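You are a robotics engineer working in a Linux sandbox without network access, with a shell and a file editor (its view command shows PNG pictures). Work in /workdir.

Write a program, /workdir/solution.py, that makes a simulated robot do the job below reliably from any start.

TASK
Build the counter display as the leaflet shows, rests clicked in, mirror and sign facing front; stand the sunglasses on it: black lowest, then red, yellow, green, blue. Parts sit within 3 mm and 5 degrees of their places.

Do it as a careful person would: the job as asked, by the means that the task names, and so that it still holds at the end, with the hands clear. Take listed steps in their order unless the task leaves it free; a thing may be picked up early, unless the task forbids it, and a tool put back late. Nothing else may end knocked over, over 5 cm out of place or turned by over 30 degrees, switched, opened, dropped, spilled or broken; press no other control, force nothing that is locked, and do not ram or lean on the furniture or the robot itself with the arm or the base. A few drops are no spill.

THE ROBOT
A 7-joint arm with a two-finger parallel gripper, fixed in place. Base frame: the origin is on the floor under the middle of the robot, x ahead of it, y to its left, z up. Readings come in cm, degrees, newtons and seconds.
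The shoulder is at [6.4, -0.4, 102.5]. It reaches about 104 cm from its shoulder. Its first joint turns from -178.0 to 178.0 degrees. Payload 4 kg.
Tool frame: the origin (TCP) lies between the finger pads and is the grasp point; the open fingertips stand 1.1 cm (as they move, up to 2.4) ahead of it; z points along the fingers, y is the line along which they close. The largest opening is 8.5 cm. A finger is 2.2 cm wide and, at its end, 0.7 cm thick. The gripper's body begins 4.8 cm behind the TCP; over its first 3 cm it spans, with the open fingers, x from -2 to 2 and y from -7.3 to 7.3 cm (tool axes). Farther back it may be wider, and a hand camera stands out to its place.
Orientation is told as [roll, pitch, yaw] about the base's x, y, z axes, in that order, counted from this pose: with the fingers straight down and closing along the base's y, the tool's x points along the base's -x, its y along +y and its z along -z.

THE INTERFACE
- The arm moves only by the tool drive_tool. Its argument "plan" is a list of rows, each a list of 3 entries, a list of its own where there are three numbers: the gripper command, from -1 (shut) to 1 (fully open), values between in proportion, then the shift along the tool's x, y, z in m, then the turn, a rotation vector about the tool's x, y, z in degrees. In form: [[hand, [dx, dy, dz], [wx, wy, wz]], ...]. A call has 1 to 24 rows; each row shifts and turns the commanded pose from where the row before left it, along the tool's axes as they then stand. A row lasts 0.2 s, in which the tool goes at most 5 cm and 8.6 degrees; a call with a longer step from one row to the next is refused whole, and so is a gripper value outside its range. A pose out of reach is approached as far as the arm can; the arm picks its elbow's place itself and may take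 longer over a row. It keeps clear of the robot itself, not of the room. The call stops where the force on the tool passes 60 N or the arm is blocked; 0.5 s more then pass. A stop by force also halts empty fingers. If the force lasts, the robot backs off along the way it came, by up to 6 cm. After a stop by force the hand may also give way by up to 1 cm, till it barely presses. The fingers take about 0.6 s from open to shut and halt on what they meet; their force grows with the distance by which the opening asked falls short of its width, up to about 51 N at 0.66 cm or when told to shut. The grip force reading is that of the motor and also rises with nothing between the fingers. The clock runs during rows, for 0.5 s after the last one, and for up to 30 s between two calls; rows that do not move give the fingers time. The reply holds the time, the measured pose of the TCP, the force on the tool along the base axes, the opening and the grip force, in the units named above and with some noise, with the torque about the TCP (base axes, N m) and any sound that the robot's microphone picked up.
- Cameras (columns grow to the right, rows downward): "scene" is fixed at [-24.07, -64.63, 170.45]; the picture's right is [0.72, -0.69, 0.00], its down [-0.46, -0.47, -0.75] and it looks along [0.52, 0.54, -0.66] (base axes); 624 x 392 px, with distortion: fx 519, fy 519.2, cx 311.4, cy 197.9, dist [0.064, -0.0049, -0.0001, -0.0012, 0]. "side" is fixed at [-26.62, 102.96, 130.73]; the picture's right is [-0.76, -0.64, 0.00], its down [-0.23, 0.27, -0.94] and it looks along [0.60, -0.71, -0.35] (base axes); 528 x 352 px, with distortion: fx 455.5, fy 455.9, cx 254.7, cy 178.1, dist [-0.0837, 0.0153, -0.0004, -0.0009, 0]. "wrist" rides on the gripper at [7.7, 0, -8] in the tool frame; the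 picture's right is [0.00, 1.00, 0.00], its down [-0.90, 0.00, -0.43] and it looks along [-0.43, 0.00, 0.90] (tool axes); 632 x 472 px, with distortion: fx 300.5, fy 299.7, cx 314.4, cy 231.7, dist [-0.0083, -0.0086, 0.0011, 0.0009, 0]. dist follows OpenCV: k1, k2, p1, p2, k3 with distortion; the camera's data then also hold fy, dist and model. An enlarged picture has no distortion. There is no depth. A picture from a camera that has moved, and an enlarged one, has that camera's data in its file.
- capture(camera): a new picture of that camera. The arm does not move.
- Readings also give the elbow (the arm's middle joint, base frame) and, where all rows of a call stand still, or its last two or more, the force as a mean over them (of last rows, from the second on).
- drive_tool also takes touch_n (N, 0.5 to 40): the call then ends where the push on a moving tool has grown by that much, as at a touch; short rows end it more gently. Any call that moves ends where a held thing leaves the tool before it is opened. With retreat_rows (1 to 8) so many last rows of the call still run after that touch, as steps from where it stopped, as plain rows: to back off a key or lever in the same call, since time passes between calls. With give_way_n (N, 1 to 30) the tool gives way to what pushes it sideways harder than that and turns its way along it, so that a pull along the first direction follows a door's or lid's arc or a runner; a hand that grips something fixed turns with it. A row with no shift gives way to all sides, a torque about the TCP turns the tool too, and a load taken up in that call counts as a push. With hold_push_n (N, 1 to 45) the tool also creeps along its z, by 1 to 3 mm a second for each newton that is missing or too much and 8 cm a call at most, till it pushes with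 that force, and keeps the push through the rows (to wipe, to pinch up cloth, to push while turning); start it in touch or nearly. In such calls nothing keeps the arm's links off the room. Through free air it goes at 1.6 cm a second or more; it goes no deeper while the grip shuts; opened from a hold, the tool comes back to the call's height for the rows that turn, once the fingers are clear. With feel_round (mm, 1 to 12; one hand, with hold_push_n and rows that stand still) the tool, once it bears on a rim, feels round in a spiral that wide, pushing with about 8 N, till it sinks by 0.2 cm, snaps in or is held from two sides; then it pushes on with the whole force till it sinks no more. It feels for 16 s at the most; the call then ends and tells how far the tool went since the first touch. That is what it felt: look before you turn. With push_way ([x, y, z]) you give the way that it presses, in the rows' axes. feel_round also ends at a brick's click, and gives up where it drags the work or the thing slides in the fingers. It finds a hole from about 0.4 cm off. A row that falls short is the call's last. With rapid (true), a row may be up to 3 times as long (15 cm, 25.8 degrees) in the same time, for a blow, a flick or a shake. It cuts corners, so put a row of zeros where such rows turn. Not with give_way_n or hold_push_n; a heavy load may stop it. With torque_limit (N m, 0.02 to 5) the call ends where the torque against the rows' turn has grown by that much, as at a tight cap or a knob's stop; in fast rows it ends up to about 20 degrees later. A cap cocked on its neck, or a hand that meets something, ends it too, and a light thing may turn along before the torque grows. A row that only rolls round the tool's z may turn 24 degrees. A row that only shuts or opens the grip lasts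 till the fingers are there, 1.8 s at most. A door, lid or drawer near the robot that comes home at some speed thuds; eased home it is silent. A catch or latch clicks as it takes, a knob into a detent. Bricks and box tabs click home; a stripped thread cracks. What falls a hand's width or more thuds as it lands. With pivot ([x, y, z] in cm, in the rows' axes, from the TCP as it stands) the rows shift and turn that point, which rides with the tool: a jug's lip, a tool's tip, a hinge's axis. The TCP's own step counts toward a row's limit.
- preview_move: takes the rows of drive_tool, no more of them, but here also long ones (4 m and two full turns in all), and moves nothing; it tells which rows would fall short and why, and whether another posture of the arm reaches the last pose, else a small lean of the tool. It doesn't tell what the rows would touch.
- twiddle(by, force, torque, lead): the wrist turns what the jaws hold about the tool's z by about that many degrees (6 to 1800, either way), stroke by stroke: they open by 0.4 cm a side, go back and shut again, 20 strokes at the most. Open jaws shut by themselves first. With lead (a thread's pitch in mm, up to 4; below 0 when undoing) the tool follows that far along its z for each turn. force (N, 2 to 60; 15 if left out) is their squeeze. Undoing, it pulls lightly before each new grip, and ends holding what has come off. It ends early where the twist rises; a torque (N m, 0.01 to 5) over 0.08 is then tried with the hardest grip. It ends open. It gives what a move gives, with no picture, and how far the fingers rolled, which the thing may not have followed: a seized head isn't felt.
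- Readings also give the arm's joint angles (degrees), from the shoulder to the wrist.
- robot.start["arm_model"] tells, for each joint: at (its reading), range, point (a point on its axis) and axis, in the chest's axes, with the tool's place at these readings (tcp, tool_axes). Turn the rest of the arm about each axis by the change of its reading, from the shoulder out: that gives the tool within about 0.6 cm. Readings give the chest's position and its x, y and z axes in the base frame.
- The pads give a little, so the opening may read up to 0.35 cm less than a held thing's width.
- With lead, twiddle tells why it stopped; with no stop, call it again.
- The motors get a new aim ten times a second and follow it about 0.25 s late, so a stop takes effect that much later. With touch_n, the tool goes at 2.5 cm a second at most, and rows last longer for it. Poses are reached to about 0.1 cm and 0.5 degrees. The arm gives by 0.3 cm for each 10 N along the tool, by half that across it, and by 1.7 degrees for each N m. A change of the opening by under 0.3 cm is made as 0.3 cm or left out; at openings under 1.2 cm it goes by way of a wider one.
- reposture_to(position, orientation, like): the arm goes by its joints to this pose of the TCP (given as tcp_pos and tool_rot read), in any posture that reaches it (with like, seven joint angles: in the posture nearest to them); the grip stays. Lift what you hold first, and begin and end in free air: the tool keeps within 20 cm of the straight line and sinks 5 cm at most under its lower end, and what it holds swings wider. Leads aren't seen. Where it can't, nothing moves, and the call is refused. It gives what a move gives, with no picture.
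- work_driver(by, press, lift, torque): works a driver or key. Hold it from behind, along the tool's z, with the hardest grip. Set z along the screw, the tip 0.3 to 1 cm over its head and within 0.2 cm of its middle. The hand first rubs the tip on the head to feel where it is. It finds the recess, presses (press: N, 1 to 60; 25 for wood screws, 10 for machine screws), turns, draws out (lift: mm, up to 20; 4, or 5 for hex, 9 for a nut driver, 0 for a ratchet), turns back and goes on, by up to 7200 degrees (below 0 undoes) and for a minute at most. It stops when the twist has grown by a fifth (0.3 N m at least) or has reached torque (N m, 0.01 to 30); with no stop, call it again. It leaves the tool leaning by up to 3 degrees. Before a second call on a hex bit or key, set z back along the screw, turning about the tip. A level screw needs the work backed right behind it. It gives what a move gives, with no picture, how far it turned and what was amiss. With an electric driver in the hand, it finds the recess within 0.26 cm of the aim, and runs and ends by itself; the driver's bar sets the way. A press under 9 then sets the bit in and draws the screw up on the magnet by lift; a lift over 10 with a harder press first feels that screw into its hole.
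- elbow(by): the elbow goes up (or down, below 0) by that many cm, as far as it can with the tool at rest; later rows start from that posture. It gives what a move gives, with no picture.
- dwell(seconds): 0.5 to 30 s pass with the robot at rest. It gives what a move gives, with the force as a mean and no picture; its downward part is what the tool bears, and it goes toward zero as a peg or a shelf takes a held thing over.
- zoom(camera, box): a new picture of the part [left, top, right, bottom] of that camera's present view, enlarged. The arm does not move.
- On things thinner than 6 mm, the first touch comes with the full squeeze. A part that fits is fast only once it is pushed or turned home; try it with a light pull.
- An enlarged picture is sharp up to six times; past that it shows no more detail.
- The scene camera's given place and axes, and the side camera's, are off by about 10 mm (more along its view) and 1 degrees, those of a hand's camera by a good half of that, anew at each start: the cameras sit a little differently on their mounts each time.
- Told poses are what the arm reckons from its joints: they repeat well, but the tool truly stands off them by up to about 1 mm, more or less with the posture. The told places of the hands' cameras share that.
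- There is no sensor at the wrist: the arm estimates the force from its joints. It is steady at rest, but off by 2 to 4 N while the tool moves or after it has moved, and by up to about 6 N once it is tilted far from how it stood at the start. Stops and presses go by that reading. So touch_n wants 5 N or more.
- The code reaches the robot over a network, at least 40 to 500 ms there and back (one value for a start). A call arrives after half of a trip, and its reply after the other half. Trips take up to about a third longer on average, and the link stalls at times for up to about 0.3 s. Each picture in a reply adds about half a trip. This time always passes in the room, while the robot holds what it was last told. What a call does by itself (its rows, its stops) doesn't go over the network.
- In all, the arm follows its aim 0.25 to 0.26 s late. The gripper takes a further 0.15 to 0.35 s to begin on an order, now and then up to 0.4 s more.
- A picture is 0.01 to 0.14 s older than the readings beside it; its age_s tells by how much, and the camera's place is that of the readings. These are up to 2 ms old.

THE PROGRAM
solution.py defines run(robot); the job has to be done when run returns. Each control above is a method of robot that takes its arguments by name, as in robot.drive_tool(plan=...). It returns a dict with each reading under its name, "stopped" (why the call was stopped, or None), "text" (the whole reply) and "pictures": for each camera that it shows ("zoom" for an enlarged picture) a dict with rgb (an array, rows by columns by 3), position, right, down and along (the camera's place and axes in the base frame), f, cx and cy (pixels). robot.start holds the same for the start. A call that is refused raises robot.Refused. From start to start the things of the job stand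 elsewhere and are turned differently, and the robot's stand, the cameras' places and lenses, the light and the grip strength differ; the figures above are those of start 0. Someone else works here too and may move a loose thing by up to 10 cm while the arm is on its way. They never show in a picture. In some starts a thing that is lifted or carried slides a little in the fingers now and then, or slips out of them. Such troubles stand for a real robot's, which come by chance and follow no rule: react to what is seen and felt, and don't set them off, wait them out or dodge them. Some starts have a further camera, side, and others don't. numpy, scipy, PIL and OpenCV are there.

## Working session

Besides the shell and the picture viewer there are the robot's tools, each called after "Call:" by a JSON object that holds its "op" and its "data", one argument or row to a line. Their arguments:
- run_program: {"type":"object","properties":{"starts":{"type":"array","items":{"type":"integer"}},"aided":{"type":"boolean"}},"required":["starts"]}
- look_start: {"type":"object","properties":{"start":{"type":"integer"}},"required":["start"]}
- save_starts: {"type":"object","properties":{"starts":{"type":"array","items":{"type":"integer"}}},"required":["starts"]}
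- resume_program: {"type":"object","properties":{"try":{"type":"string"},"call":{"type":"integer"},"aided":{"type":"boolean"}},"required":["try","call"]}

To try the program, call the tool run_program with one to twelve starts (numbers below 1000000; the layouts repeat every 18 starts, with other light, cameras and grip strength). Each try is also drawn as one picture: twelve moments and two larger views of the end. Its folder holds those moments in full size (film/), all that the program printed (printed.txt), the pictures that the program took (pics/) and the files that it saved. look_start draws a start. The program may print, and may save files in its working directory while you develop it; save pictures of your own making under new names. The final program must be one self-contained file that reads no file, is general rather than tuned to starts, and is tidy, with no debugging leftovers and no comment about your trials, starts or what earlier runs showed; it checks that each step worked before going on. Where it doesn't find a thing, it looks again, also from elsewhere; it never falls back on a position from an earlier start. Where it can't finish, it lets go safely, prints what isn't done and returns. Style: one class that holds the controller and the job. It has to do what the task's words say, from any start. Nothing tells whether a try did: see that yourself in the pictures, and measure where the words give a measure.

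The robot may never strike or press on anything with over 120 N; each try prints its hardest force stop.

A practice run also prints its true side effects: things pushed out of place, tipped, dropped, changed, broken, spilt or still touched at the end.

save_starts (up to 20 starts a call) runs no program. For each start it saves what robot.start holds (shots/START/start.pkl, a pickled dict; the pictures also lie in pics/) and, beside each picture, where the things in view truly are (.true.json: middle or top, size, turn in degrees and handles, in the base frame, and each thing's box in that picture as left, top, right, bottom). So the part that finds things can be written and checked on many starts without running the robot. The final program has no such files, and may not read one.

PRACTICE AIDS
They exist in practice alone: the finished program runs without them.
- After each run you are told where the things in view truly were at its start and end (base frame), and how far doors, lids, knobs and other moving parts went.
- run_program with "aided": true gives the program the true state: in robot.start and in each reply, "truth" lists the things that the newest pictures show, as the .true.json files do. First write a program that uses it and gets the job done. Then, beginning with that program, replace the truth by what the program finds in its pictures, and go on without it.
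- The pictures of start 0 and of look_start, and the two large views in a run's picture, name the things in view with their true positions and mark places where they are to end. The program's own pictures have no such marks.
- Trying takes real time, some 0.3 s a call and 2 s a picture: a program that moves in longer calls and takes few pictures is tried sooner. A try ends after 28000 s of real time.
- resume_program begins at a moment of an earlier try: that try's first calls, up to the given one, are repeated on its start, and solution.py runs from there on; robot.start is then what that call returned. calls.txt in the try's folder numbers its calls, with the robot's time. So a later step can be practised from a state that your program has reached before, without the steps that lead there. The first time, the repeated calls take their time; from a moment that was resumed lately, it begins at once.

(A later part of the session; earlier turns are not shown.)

```bash
cd /workdir; tail -60 runs/060_start78/log.txt; du -sh runs; wc -l src/*.py
```

```text
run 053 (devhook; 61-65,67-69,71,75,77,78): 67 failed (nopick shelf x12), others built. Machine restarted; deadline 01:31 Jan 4
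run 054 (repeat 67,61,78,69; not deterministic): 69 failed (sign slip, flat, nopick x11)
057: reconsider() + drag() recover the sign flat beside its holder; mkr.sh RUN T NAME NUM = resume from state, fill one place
   far side 0.72 312 [-0.08 -0.1  -0.01]
   seated None 0.14/0.07 453 [-0.30 0.02 0.07 | -0.1 3.3 -0.9] 
   ! t1162.8 [67.15, 17.52, 108.04] [-0.1, 1.6, 1.4] w 1.2 ['out of reach, approached as far as the arm can: row 1']
   v21 t1163 c604 q [  -9   46  -43   44 -170  -85  159] w 1.2
   v22 t1165 c606 q [   4   27  -40   86 -134  -53  121] w 1.2
   v23 t1167 c608 q [  31   53  -25   27 -132 -104  146] w 1.2
   far scene 0.67 1172 [-0.   -0.05  0.03]
   far side 0.73 631 [-0.1  -0.11 -0.03]
   seated None 0.31/0.15 904 [-1.67 -0.65 0.43 | -5.1 21.3 -2.0] 
   v24 t1197 c615 q [  3  42   2  60 -24  73   4] w 1.2
   v25 t1199 c617 q [ 57  26  34 105   1  24 -30] w 1.2
   v26 t1202 c619 q [ 42  57  29  31  -4  94 -24] w 1.2
   TRAY True 0.72 5622 [0.03 0.01 0.03 | 0.0 0.0 -0.0]
  stock not mirror False 0.00/0.00 33 [0.00 0.00 0.00 | 0.0 0.0 -0.0] 
  search mirror   v26 37s None  hunch[13.23 -8.14 2.35 | -55.9 -73.9 -102.4]
STOCK False 3 v26
  stock mirror  None 
   v27 t1235 c621 q [ -9  57   4  52 -42  78  21] w 1.2
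   v28 t1236 c623 q [-12  51   1  70 -48  63  32] w 1.2
   ! t1242.2 [71.99, 21.84, 93.85] [-0.3, -0.1, 2.6] w 1.15 ['stopped in row 3: the arm was blocked (hand on something outside); the comm']
   v29 t1242 c626 q [ 35  62  28  30  -2  88 -20] w 1.15
  search mirror  close v29 27s [3.93 -0.46 1.24 | 111.0 85.8 110.6]  hunch[3.93 -0.46 1.24 | 111.0 85.8 110.6]
   v30 t1272 c628 q [ 10  20  15  72 -27  84   4] w 1.2
   v31 t1275 c630 q [ 64   8  20  95  22  63 -51] w 1.2
   v32 t1277 c632 q [ 50  39  19  40   8 104 -32] w 1.2
   disp True 0.76 1650 [0.01 -0.01 -0.09 | 0.0 0.0 0.0]
   seated False 0.73/0.63 202 [0.03 -0.04 1.05 | -0.2 1.2 -0.0] 
   v33 t1277 c633 q [ 50  39  19  40   8 104 -32] w 1.2
   disp True 0.70 1106 [-0.06 -0.03 0.04 | 0.0 0.0 0.0]
   far scene 0.71 1504 [-0.04 -0.08  0.06]
   far side 0.69 1105 [-0.08 -0.08 -0.05]
   seated True 0.80/0.75 321 [0.06 -0.02 -0.01 | 0.0 0.1 -0.1] 
NO MOVE ('mirror', 0)
DRAG mirror False None calls 635 635
   v34 t1303 c637 q [ 19  41  37  56 -14  92 -79] w 1.2
   v35 t1306 c639 q [  56   45   38   44   -8   96 -117] w 1.2
   v36 t1310 c641 q [-23   9   0 106 -14  52  29] w 1.2
   v37 t1315 c643 q [ 57  40 -15  64  35  70 -78] w 1.2
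   v38 t1318 c645 q [ 23  56 -45  31  26  92  44] w 1.2
   v39 t1323 c648 q [-14  20 -28  83  -3  66  79] w 1.2
   TRAY True 0.68 11147 [0.02 -0.01 -0.04 | 0.0 0.0 -0.1]
  stock not glasses False 0.05/0.03 428 [0.08 0.04 0.01 | 0.1 -0.2 -1.4] 
  stock not glasses False 0.06/0.04 423 [-0.15 -0.02 -0.01 | 0.2 -0.1 -3.1] 
  search glasses yellow  v39 18s [9.01 -24.96 1.26 | -175.6 -82.9 177.4]  hunch[9.01 -24.96 1.26 | -175.6 -82.9 177.4]
STOCK True 6 v39
  stock glasses yellow [9.01 -24.96 1.26 | -175.6 -82.9 177.4] 
   v40 t1346 c650 q [-34  53 -25  61  -3  70 109] w 1.2
   v41 t1349 c652 q [-21  27 -14 110   7  17  94] w 1.2
   v42 t1351 c654 q [15 43  9 71 18 65 76] w 1.2
  search glasses yellow close v42 23s [9.05 -24.91 1.18 | -172.1 -86.7 174.2]  hunch[9.05 -24.91 1.18 | -172.1 -86.7 174.2]
NO MOVE ('mirror', 0)
DRAG mirror False None calls 654 654
   v43 t1388 c657 q [ 22  43  46  56 -20  94 -75] w 1.2
   v44 t1393 c660 q [  52   43   25   44    1   95 -122] w 1.2
   v45 t1397 c662 q [-42  10 -22 106  -9  51  24] w 1.2
   v46 t1402 c664 q [ 51  43 -29  64  45  74 -83] w 1.2
   v47 t1408 c667 q [ 28  52 -22  32   6  90  50] w 1.2
   v48 t1410 c669 q [-14  20 -27  83  -4  65  80] w 1.2
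   TRAY True 0.71 11012 [-0.01 0.01 -0.01 | 0.0 0.0 -0.0]
STOCK True 6 v48
2.2G	runs
   185 src/a_geo.py
   333 src/b_parts.py
   420 src/c_vis.py
   301 src/d_ctl.py
   936 src/e_job.py
  2175 total
```

```bash
cd /workdir && cat src/e_job.py
```

```text
    def look_from(self, target, extent, distance, heading, lean, earlier=()):
        """Takes the camera to a free place at this distance from a point, with about this lean of
        the tool but not that of an earlier view, and pictures a box of this half size round the point."""
        sight = np.radians(7)
        spot = self.wrist_seat[:3, 3] + distance * np.array([-np.sin(sight), 0, np.cos(sight)])
        changes = sorted(itertools.product(range(-40, 41, 5), repeat=2), key=np.linalg.norm)
        poses = np.array([turn("x", lean[0] + a) @ turn("y", lean[1] + b) @ turn("z", heading) @ DOWN
                          for a, b in changes])
        poses[:, :3, 3] = target - poses[:, :3, :3] @ spot
        merit = np.minimum(self.posture(poses)[0], 1) + self.gaps(poses, 3)
        for view in earlier:
            merit -= 0.3 * ((poses @ self.wrist_seat)[:, :3, 2] @ view.told[:3, 2] > np.cos(np.radians(20)))
        self.travel(poses[np.argmax(merit.round(1))])
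        return self.look(target + CORNERS[:, :3] * extent)

    def look_round(self, spot, extent, distance):
        """Pictures of a spot from three sides."""
        heading, views = 90 * round(attitude(self.aim)[1] / 90), []
        for lean in ((22, -5), (0, -32), (-22, -5)):
            views.append(self.look_from(spot, extent, distance, heading, lean, views))
        return views

    def overview(self):
        """Pictures of the whole tray, each zone from two sides."""
        zones = (((-2, -31, 1), (19, 12, 2), 36, -270, (-8, 5)), ((0, 0, 2), (16, 12, 1), 40, -270, (-15, -10)),
                 ((-2, -31, 1), (19, 12, 2), 36, -180, (5, -22)), ((-2, 29, 1), (19, 13, 1), 36, -180, (0, -25)),
                 ((-3, 29, 1), (20, 13, 1), 36, -90, (8, 12)), ((0, 0, 2), (16, 12, 1), 40, -90, (15, -10)))
        return [self.look_from(apply(self.tray.pose, target), *rest) for target, *rest in zones]

    def outline(self, thing, pose):
        return (pose @ thing.shape.solids @ CORNERS.T)[:, :3].swapaxes(1, 2).reshape(-1, 3)

    def look_at(self, part, *poses, margin=1.5, camera=None):
        """A picture enlarged to the part at these poses."""
        return self.look(np.concatenate([self.outline(part, pose) for pose in poses]), margin, camera)

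    def steadied(self, view, play, reach, *without):
        """Corrects a fixed camera's pose by the things whose places are known. Gives the fit."""
        shapes = [moved(thing.shape, thing.pose) for thing in self.things(self.held, *without)]
        cover = np.concatenate([self.room] + [self.pose_of(thing) @ thing.shape.solids for thing in without])
        found = fit([view], shapes, np.eye(4), stiffness(play, view.pose), cover, reach)
        view.pose = inverse(found.pose) @ view.pose
        return found

    def far_views(self, part, *poses):
        """Pictures of a part from those fixed cameras that can make out its surroundings."""
        views = [self.look_at(part, *poses, margin=5, camera=camera) for camera in self.cameras.values()]
        fits = [self.steadied(view, (0.15, 0.15, 0.1, 0.01, 0.01, 0.05), 0.4, part) for view in views]
        return [view for view, found in zip(views, fits) if found.support > 0.3 and found.count > 100]

    # ------------------------------------------------------------------------ the survey

    def set_kit(self, base, tray):
        """Takes over the poses of the base and the tray, with the parts in their holders."""
        self.base.pose, self.tray.pose = levelled(base), levelled(tray)
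        self.room = self.tray.pose @ SURROUNDINGS
        for name, known in KINDS.items():
            for part, home in zip([part for part in self.parts if part.name == name], known.homes):
                part.pose = self.tray.pose @ home

    def find_base(self):
        """Looks for the base from high up, from one place after another. Gives the view."""
        height = self.shoulder[2] + 10
        self.straighten()
        for x, y in ((52, 10), (52, -12), (52, 32), (62, 10), (42, 20)):
            self.travel(self.eased(shift(x, y, height) @ turn("z", -180) @ turn("y", 20) @ DOWN))
            view = self.look()
            prior = stiffness([3, 3, 3, 0.3, 0.3, 5])
            fits = [fit([view], [BASE], guess, prior, self.room, 1.5)
                    for guess in base_guesses(view)]
            best = max(fits, key=lambda found: found.support, default=None)
            if best and best.support > 0.5:
                self.set_kit(best.pose, best.pose)
                return view
        return None

    def learn_colour(self, views):
        """Notes how the tray's wood looks to the camera of these views."""
        grid = apply(self.tray.pose, list(itertools.product(range(-16, 16), range(-39, 40), [0])))
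        colours = np.concatenate([colours_at(view, grid[visible(view, grid, self.solids())]) for view in views])
        views[0].camera.wood = np.median(tones(colours), axis=0) if len(colours) > 100 else None

    def align(self, views, things, reaches, rise, tries=1):
        """Finds the true seat of the hand's camera together with the pose of the kit, from several
        first guesses if asked. Gives the share of the edges that is borne out."""
        frame, cover = self.base.pose, self.solids(*things)
        shapes = [moved(thing.shape, inverse(frame) @ thing.pose) for thing in things]
        draws = np.r_[np.zeros((1, 3)), np.random.default_rng(0).normal(0, 0.9, (tries - 1, 3))]
        results = [calibrate(views, shapes, shift(*draw) @ frame, cover, self.wrist.mount, reaches, rise)
                   for draw in draws]
        pose, self.wrist.mount, support = max(results, key=lambda result: result[2])
        for view in views:
            view.pose = view.told @ self.wrist.mount
        self.set_kit(pose, pose @ inverse(frame) @ self.tray.pose)
        return support

    def feel_base(self):
        """Takes the kit's height from a light touch of the shut fingertips on the base."""
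        self.opening = 0.0
        spot = self.base.pose @ BASE_SEAT @ shift(-4, 0, tip_ahead(0)) @ turn("z", -90) @ DOWN
        self.travel(shift(0, 0, 2.5) @ spot)
        for _ in range(4):
            height = self.tool[2, 3]
            self.follow([shift(0, 0, -2.5) @ spot], pace=0.4, touch_n=7)
            if height - self.tool[2, 3] < 0.15:
                break
        rise = shift(0, 0, self.tool[2, 3] - spot[2, 3])
        self.set_kit(rise @ self.base.pose, rise @ self.tray.pose)
        self.lift(4)

    def set_up_camera(self, camera):
        """Finds a fixed camera's true pose. Tells whether the camera can be used."""
        view = self.look(self.outline(self.tray, self.tray.pose), 4, camera)
        self.learn_colour([view])
        if camera.wood is None:
            return False
        angles = np.radians(np.arange(-3.5, 3.6, 0.35))
        pans = [spin((tilt, pan, 0)) for tilt, pan in itertools.product(angles, repeat=2)]
        view.pose = view.told @ pans[np.argmax(agreement(view, pans, self.things(), self.solids))]
        for reach in (1.5, 0.7):
            found = self.steadied(view, (1, 1, 1.5, 0.5, 0.5, 1), reach)
            self.learn_colour([view])
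        camera.mount = inverse(view.told) @ view.pose
        return found.support > 0.3 and camera.wood is not None

    def survey(self):
        """Finds the kit, learns its colour and the cameras' true poses, and finds the parts.
        Tells whether the pictures agree with all that."""
        self.wrist.mount, self.wrist.wood = np.eye(4), None
        first = self.find_base()
        if first is None:
            return False
        views, sides = self.overview() + [first], self.parts[:2]
        for tries in (8, 1):
            self.learn_colour(views)
            self.align(views, [self.base, self.tray] + sides, (2.0, 1.2, 0.6, 0.3), 3, tries)
        self.feel_base()
        self.align(views, [self.base], (0.6, 0.3), 0.003)
        play = stiffness((1, 1, 0.01, 0.01, 0.01, 2))
        self.set_kit(self.base.pose, fit(views, [TRAY], self.tray.pose, play, self.solids(self.tray), 1.0).pose)
        support = self.align(views, [self.base, self.tray], (0.3, 0.15, 0.1), 0.003)
        self.take_stock(views[:-1], 0.33)
        self.lift(18)
        if support < 0.45 or sum(part.pose is None for part in self.parts) > 4:
            return False
        self.cameras = {name: camera for name, camera in self.cameras.items() if self.set_up_camera(camera)}
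        return True

    # ------------------------------------------------------------------------ keeping track

    def sighting(self, views, part, pose, play, reach=0.5):
        """Fits a part to the pictures near a pose; play counts along level axes. The ground is taken
        to be a little lower, so that it never hides the edges that rest on it."""
        prior, solids = level_stiffness(play, part.shape, pose), shift(0, 0, -0.12) @ self.solids(part)
        return best_of(fit(views, [part.shape], pose, prior, solids, distance) for distance in (reach, 0.2))

    def borne_out(self, part, found, least=0.33):
        return found.support > least and found.weakest > part.kind.sure * found.support and found.count >= 30

    def refit(self, views, part, pose, reach=0.5):
        """Fits a part that stands or lies near a pose. A shelf may be the other way round."""
        tilt = 1.5 if part.name in ("glasses", "mirror", "sign") else 0.5
        ways = 1 if part.name != "shelf" else 2 if pose[2, 2] > 0.995 else 4
        return max((self.sighting(views, part, guess, (0.4, 0.4, 0.08, 0.5, tilt, 3), reach)
                    for guess in flipped(part.shape, pose)[:ways]), key=evidence)

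    def recognise(self, views, part, poses, reach=0.5, least=0.33):
        """Takes the part to be near one of these poses if the pictures bear that out."""
        finds = [self.refit(views, part, pose, reach) for pose in poses]
        finds = [found for found in finds if self.borne_out(part, found, least)]
        if finds:
            part.pose = best_of(finds).pose
        return bool(finds)

    def in_view(self, views, part, pose):
        """Tells whether the pictures would show most of the part at this pose, and large enough."""
        points, solids = np.concatenate([apply(pose @ box, INNER) for box in part.shape.solids]), self.solids(part)
        edges = sum(len(found.points) for found in gather(views, [part.shape], pose, solids, 0.1))
        return edges >= 45 and np.any([visible(view, points, solids) for view in views], 0).mean() > 0.65

    def free_homes(self, part):
        others = [other.pose for other in self.parts
                  if other.name == part.name and other.pose is not None and other is not self.held]
        homes = [self.tray.pose @ home for home in part.kind.homes]
        return [home for home in homes if all(difference(home, pose)[0] > 1 for pose in others)]

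    def lose(self, part):
        """Notes that it is no longer known where a part is."""
        self.doubt = self.outline(part, self.pose_of(part)).mean(0)
        self.built.pop(part.place, None)
        part.last, part.pose, part.place, part.failed = self.pose_of(part), None, None, []
        if part is self.held:
            self.held = None

    def take_stock(self, views, least=0.42):
        """Checks where the loose parts are. Those that are not there are looked for in the free
        holders, where this share of their edges has to show, and then all over the pictures."""
        loose = [part for part in self.parts if part.place is None and part is not self.held]
        for part in [part for part in loose if part.pose is not None and self.in_view(views, part, part.pose)
                     and not self.recognise(views, part, [part.pose], least=0.4)]:
            self.lose(part)
        for part in loose:
            if part.pose is None:
                self.recognise(views, part, self.free_homes(part), least=least)
        for sort in dict.fromkeys((part.name, part.colour) for part in loose):
            missing = [part for part in loose if (part.name, part.colour) == sort and part.pose is None]
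            if missing:
                self.search(views, missing)
        self.doubt = None

    def reconsider(self, views, part):
        """Looks afresh for a part that could not be taken. The old find stands only if its edges
        or its tint show well and no clearly better one turns up."""
        old = self.refit(views, part, part.pose)
        part.last, part.pose = part.pose, None
        shown = old.support + 0.3 * filling(views, part.shape, old.pose, self.solids())
        self.search(views, [part])
        gain = 0 if part.pose is None else evidence(self.refit(views, part, part.pose)) - evidence(old)
        if shown > 0.55 and gain < 0.05 * old.count:
            part.pose, part.hunch = old.pose, None

    def find_parts(self, views):
        """Takes stock, and looks closely at what may be a part that has fallen or leans.
        Tells whether all parts are found."""
        for part in self.parts:
            part.hunch = None
        self.track_group(views, self.things(self.held))
        self.take_stock(views)
        for part in self.things(self.tray, self.base):
            if part.failed and part.place is None and self.in_view(views, part, part.pose):
                self.reconsider(views, part)
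        for part in [part for part in self.parts if part.hunch is not None]:
            glimpse, part.pose = part.pose, None
            closer = self.look_round(self.outline(part, part.hunch).mean(0), (9, 9, 4), 24)
            self.search(closer, [part])
            if part.pose is None and glimpse is not None:
                found = self.improved(closer, part, *self.leaning(closer, part, [glimpse]))
                part.pose = found.pose if self.borne_out(part, found, 0.5) else None
        return all(part.pose is not None for part in self.parts)

    def clear_doubt(self):
        """Looks round the place where something has gone amiss, and then all over the tray and
        the display if need be."""
        spot = np.r_[self.doubt[:2], self.tray.pose[2, 3] + 2]
        self.lift(5)
        views = self.look_round(spot, (14, 17, 2), 32)
        if not self.find_parts(views):
            self.find_parts(views + self.overview())
        if self.built and abs(apply(inverse(self.base.pose), spot)[1]) < 18:
            self.inspect()

    def leaning(self, views, part, poses):
        """Fits of a part that may lean any way, from these first guesses."""
        return [self.sighting(views, part, pose, (0.6, 0.6, 0.6, 6, 6, 6), 0.8) for pose in poses]

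    def improved(self, views, part, found):
        """A fit, or a clearly better one with the part slid along, raised, tilted, rolled or turned over."""
        shape = part.shape
        for _ in range(3):
            ways = flipped(shape, found.pose)
            poses = [shift(0, 0, 0.4) @ found.pose @ about(shape.pivot, turn(axis, angle))
                     for axis in "xyz" for angle in (-18, 18)]
< truncated lines 263-635 >
...g)

    def withdraw(self):
        """Draws the open fingers back along themselves."""
        self.follow([self.eased(self.aim @ shift(0, 0, -back)) for back in (2.5, 5)], pace=0.8, touch_n=12)

    def goal_of(self, move):
        return self.seat(move.place) if move.place else move.stage

    def carry_pose(self, move, height):
        """The tool's pose with the held part at this height over its goal."""
        tilt = about((0, 0, move.part.kind.nose), turn("y", -move.place_tilt))
        return shift(0, 0, height) @ self.goal_of(move) @ tilt @ inverse(move.part.pose)

    def height_left(self, move):
        return self.tool[2, 3] - self.carry_pose(move, 0)[2, 3]

    def line_up(self, move, heights):
        """Brings the held part over its goal, by sight of both. Tells whether that has worked."""
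        part = move.part
        for height in heights:
            if self.hand_empty() or (not self.travel(self.eased(self.carry_pose(move, part.kind.entry + height)))
                                     and self.stopped):
                return False
            views = [self.look_at(part, self.pose_of(part), self.goal_of(move), margin=2 + height)]
            if move.place:
                self.track_display(views[0], self.hosts(move.place), part)
            seen = self.track_held(views + self.far_views(part, self.pose_of(part), self.goal_of(move)))
        return seen

    def hover(self, move, aside=np.eye(4)):
        """Brings the part just over its seat, or beside it. Gives the force in free air."""
        pose, free = aside @ self.carry_pose(move, move.part.kind.entry + 0.5), self.force
        if not self.follow([pose], pace=0.6, touch_n=8):
            return free
        self.settle(pose)
        return self.force

    def touch_down(self, move, aside=np.eye(4)):
        self.follow([aside @ self.carry_pose(move, -0.25)], pace=0.3, touch_n=7)

    def lower(self, move):
        """Lowers the part until it bears on something, and feels for its seat if it is not in it yet.
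        Tells whether it is in, and gives the force in free air."""
        free, caught = self.hover(move), move.part.kind.caught
        self.touch_down(move)
        if self.height_left(move) > caught and not self.hand_empty() and "snap" not in self.heard:
            self.run_rows([self.aim] * 3, hold_push_n=9, feel_round=3.5, push_way=(-self.aim[2, :3]).tolist())
        return -0.5 < self.height_left(move) < caught or "snap" in self.heard, free

    def thread(self, move):
        """Sets the mirror on the posts just behind their slots, slides it along itself until its
        notches drop over them, and draws it forward into the slots, the end farther from the hand
        first. Tells whether it is in, and gives the force in free air."""
        goal, near = self.goal_of(move), np.copysign(1, move.grip.contact[1])
        lead = about((0, 8.2 * near, 1.4), turn("x", 0.5 * near) @ turn("z", -0.3 * near))
        aside = goal @ shift(0.55) @ lead @ inverse(goal)
        free = self.hover(move, aside)
        self.touch_down(move, aside)
        if self.height_left(move) > 3.1:
            self.wipe(goal[:3, 1], [0.1] * 6 + [-0.1] * 12, 0.8)
        if self.height_left(move) > 3.1:
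            return False, free
        return self.height_left(move) < 1.7 or self.wipe(goal[:3, 0], [-0.1] * 18, 0.17), free

    def wipe(self, way, steps, enough):
        """Bears down lightly on the mirror and slides it step by step, following it down where it
        drops. Tells whether both of its ends have sunk enough."""
        def ends():
            return apply(self.pose_of(self.held), [(0, -8.2, 1.4), (0, 8.2, 1.4)])[:, 2]

        self.lift(-0.3, pace=0.3)
        start, level = ends(), self.tool[2, 3]
        for step in steps:
            self.run_rows([shift(*step * way) @ self.aim])
            while level - self.tool[2, 3] > 0.1 and (start - ends()).min() < 1.2:
                drop, level = level - self.tool[2, 3], self.tool[2, 3]
                self.lift(-drop, pace=0.3)
            if (start - ends()).min() > enough or self.hand_empty():
                return not self.hand_empty()
        return False

    def press(self, free, limit):
        """Presses down, harder and harder, until something clicks."""
        for _ in range(8):
            load = self.force[2] - free[2]
            if "snap" in self.heard or load > limit - 3:
                break
            self.lift(-min(0.6, (limit - load) / 24), pace=0.3)
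        return "snap" in self.heard

    def set_upright(self, move):
        """Loosens the grip so that the part slides home, and pushes it upright if it went in tilted."""
        part, grip, tilt = move.part, move.grip, move.place_tilt
        contact = apply(self.pose_of(part), grip.contact)
        push = apply(self.goal_of(move) @ shift(0.2), grip.contact) - contact
        self.release(grip.width + grip.play)
        if tilt > 3 and move.place == ("mirror", 0):
            self.follow([self.eased(shift(*push[:2], 0) @ self.aim)], pace=0.3, touch_n=8)
            self.follow([self.eased(shift(-0.3, 0, 2.3) @ self.aim)], pace=0.6)
        self.put(part, self.goal_of(move))

    def insert(self, move):
        """Sets the held part into its place or on its stage, and lets go of it once it is in."""
        part, self.heard = move.part, ""
        for attempt in range(6):
            if not self.line_up(move, (2.2, 0.6)[attempt % 2:]):
                if self.hand_empty():
                    return False
                self.lift(1.5, pace=0.5)
                continue
            inside, free = self.thread(move) if move.place == ("mirror", 0) else self.lower(move)
            if self.hand_empty():
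                return False
            if inside:
                if move.place and part.name == "rest":
                    part.clicked = self.press(free, 42)
                self.unload(free)
                self.set_upright(move)
                self.withdraw()
                return True
            self.unload(free)
            self.lift(part.kind.entry + 0.6 - self.height_left(move), pace=0.5)
        return False

    def put_back(self, move):
        """Sets the held part down where it was taken from."""
        move.place, move.place_tilt = None, move.pick_tilt
        move.stage = move.outcome = move.origin
        if not self.insert(move) and not self.hand_empty():
            self.follow([self.carry_pose(move, 0)], pace=0.3, touch_n=7)
            self.set_upright(move)
            self.withdraw()
        move.part.failed.append(move.grip)

    def carry_out(self, move):
        """Makes a move. Tells whether it has brought the part into a place on the display."""
        part = move.part
        if not self.pick(move):
            return False
        if not self.insert(move) and not self.hand_empty():
            self.put_back(move)
        if self.held:
            self.lose(part)
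            self.set_opening(3.0)
        elif move.place:
            self.built[move.place], part.place, part.sits = part, move.place, False
        else:
            part.pose, self.doubt = move.outcome, move.outcome[:3, 3]
        return part.place is not None

    def way_out(self, part):
        """A level shift after which a lying part can be gripped, with as much room as may be, or None."""
        body, middle = part.pose @ part.shape.solids, apply(inverse(self.tray.pose) @ part.pose, centre_of(part.shape))
        obstacles, ways = self.standing(self.outline(part, part.pose)[:, 2].min() + 0.1, part), []
        for heading, distance in itertools.product(range(0, 360, 15), (2, 4, 6, 9)):
            way = distance * turn("z", heading)[:3, 0]
            gaps = clearance(np.array([shift(*share * way) @ body for share in np.linspace(0, 1, 19)]), obstacles, 3.0)
            inside = (np.abs(middle + way)[:2] < np.maximum(np.abs(middle[:2]) + 0.1, (14, 36))).all()
            if inside and gaps.min() > min(gaps[0], 0.1) - 0.05:
                ways.append((gaps[-1] - distance / 20, *way))
        return next((np.array(way) for _, *way in sorted(ways, reverse=True)
                     if np.isfinite(self.access(part, shift(*way) @ part.pose, part.kind.slants)[0]).any()), None)

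    def drag(self, part):
        """Slides a part that can't be gripped where it lies into the open, under the shut
        fingertips. Tells whether there was a way to."""
        way, above = self.way_out(part), apply(part.pose, centre_of(part.shape)) + (0, 0, 10)
        top = above[2] - first_hit(above, above[None] - (0, 0, 1), part.pose @ part.shape.solids)[0]
        if way is None or part.place or not 0 < top - self.tray.pose[2, 3] < 3.5:
            return False
        tips = shift(*above[:2], top)
        poses = np.array([tips @ turn("y", -lean) @ turn("z", heading) @ DOWN @ shift(0, 0, -tip_ahead(0))
                          for lean in (0, 8, 16, 24, 32) for heading in (180, 90, 270)])
        body, obstacles = hand_boxes(0), self.standing(tips[2, 3] - 0.3, part)
        merit = np.min([np.minimum(self.posture(ends)[0], clearance(ends[:, None] @ body, obstacles, 0.8))
                        for ends in (poses, shift(*way) @ poses)], axis=0)
        if merit.max() < 0.1:
            return False
        goal, self.opening, self.doubt = poses[np.argmax(merit.round(1))], 0.0, tips[:3, 3] + way
        if self.travel(self.eased(shift(0, 0, 3) @ goal)):
            self.follow([shift(0, 0, -0.3) @ goal], pace=0.4, touch_n=6)
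            if abs(self.tool[2, 3] - goal[2, 3]) < 0.8:
                self.follow([shift(*way) @ self.aim], pace=0.5, hold_push_n=7, push_way=(-self.aim[2, :3]).tolist())
        return True

    def push_home(self, part):
        """Presses a rest that stands in its socket with the shut fingertips until it clicks."""
        tips = self.pose_of(part) @ shift(-0.5, 0, 1.9 + tip_ahead(0))
        self.opening = 0.0
        choices = [tips @ turn("z", heading) @ DOWN for heading in (180, 0)]
        goal = max(choices, key=lambda pose: self.gaps([shift(0, 0, 3) @ pose])[0])
        self.travel(shift(0, 0, 3) @ goal)
        self.heard, free = "", self.force
        self.follow([shift(0, 0, -0.3) @ goal], pace=0.4, touch_n=8)
        part.clicked = self.press(free, 54)
        self.unload(free)
        self.lift(4)

    def seated(self, place, views, thorough=False):
        """Tells whether the pictures show the part of this place in its seat; None if they don't
        show it at all."""
        part, seat = self.built[place], self.seat(place)
        finds = [self.sighting(views, part, shift(0, 0, rise) @ seat, (0.3, 0.3, 0.25, 2, 2, 2))
                 for rise in (0, 0.7 * part.kind.entry)]
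        if thorough:
            finds.append(hunt(views, part.shape, seat, level_stiffness((0.8, 0.8, 0.8, 5, 12, 5), part.shape, seat),
                              self.solids(part)))
        found = best_of(finds)
        if not self.borne_out(part, found):
            return None
        part.pose = found.pose
        middle = part.shape.edges.reshape(-1, 3).mean(0)
        distance = np.linalg.norm(apply(found.pose, middle) - apply(seat, middle))
        if distance > 0.28 or difference(found.pose, seat)[1] > 4.5:
            return False
        part.pose = fit(views, [part.shape], seat, stiffness(part.kind.slack), self.solids(part), 0.3).pose
        return True

    def check(self, place):
        """Looks at a part that has just been set in, from more sides if in doubt, and presses a rest
        that has not clicked."""
        part = self.built[place]
        view = self.look_at(part, part.pose, margin=3)
        self.track_display(view, self.hosts(place), part)
        verdict = self.seated(place, [view] + self.far_views(part, part.pose))
        if not verdict:
            points = self.outline(part, self.seat(place))
            views = self.look_round(points.mean(0), np.ptp(points, axis=0) / 2 + 2, 22)
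            verdict = self.seated(place, views + self.far_views(part, part.pose), True)
        if verdict is None:
            self.lose(part)
        elif verdict and part.name == "rest" and not part.clicked:
            self.push_home(part)
        part.sits = bool(verdict)
        return part.sits

    # ------------------------------------------------------------------------ the job

    def inspect(self):
        """Looks over the parts that stand loosely on the display: they may have been knocked since."""
        views = self.look_round(apply(self.base.pose, (0, 0, 12)), (15, 10, 12), 36)
        self.track_display(views[1], [], None)
        carriers = [host.place for place in self.built for host in self.hosts(place)]
        for place in [place for place in self.built if place[0] != "rest" and place not in carriers]:
            if not self.seated(place, views):
                self.check(place)

    def open_places(self):
        return [place for place in PLACES if place not in self.built or not self.built[place].sits]

    def fill(self):
        """Fills the open places in their order, with as many tries as it takes, within reason.
        Tells whether there is a part in each."""
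        tries = dict.fromkeys(PLACES, 12)
        while True:
            if self.twisted():
                self.straighten()
            while self.doubt is not None:
                self.clear_doubt()
            place = next((place for place in self.open_places() if tries[place] > 0 or place not in self.built), None)
            if place is None or tries[place] <= 0:
                return place is None
            move = self.choose(place)
            tries[place] -= 1 if move else 3
            if move is None:
                if not any(self.drag(part) for part in self.candidates(place)):
                    self.find_parts(self.overview())
            elif self.carry_out(move):
                self.check(place)

    def build(self):
        """Does the job, as far as it can be done."""
        if not any(self.survey() for _ in range(3)):
            return
        for _ in range(3):
            if not self.fill():
                return
            self.inspect()
            if not self.open_places():
                return

    def finish(self):
        """Sets down what may still be in the hand, and draws the hand clear of the work."""
        if self.held:
            self.lift(self.tray.pose[2, 3] - self.tool[2, 3], pace=0.5, touch_n=7)
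            self.release(self.width + 0.85)
            self.withdraw()
        if self.tray.pose is not None:
            self.travel(self.eased(self.tray.pose @ shift(-8, 0, 40) @ turn("z", attitude(self.aim)[1]) @ DOWN))


def run(robot):
    builder = DisplayBuilder(robot)
    try:
        builder.build()
    except robot.Refused as refusal:
        print("The robot refused a move:", refusal)
    builder.finish()
    undone = builder.open_places()
    if undone:
        print("Not done:", ", ".join(f"{name} {number + 1}" for name, number in undone))
```

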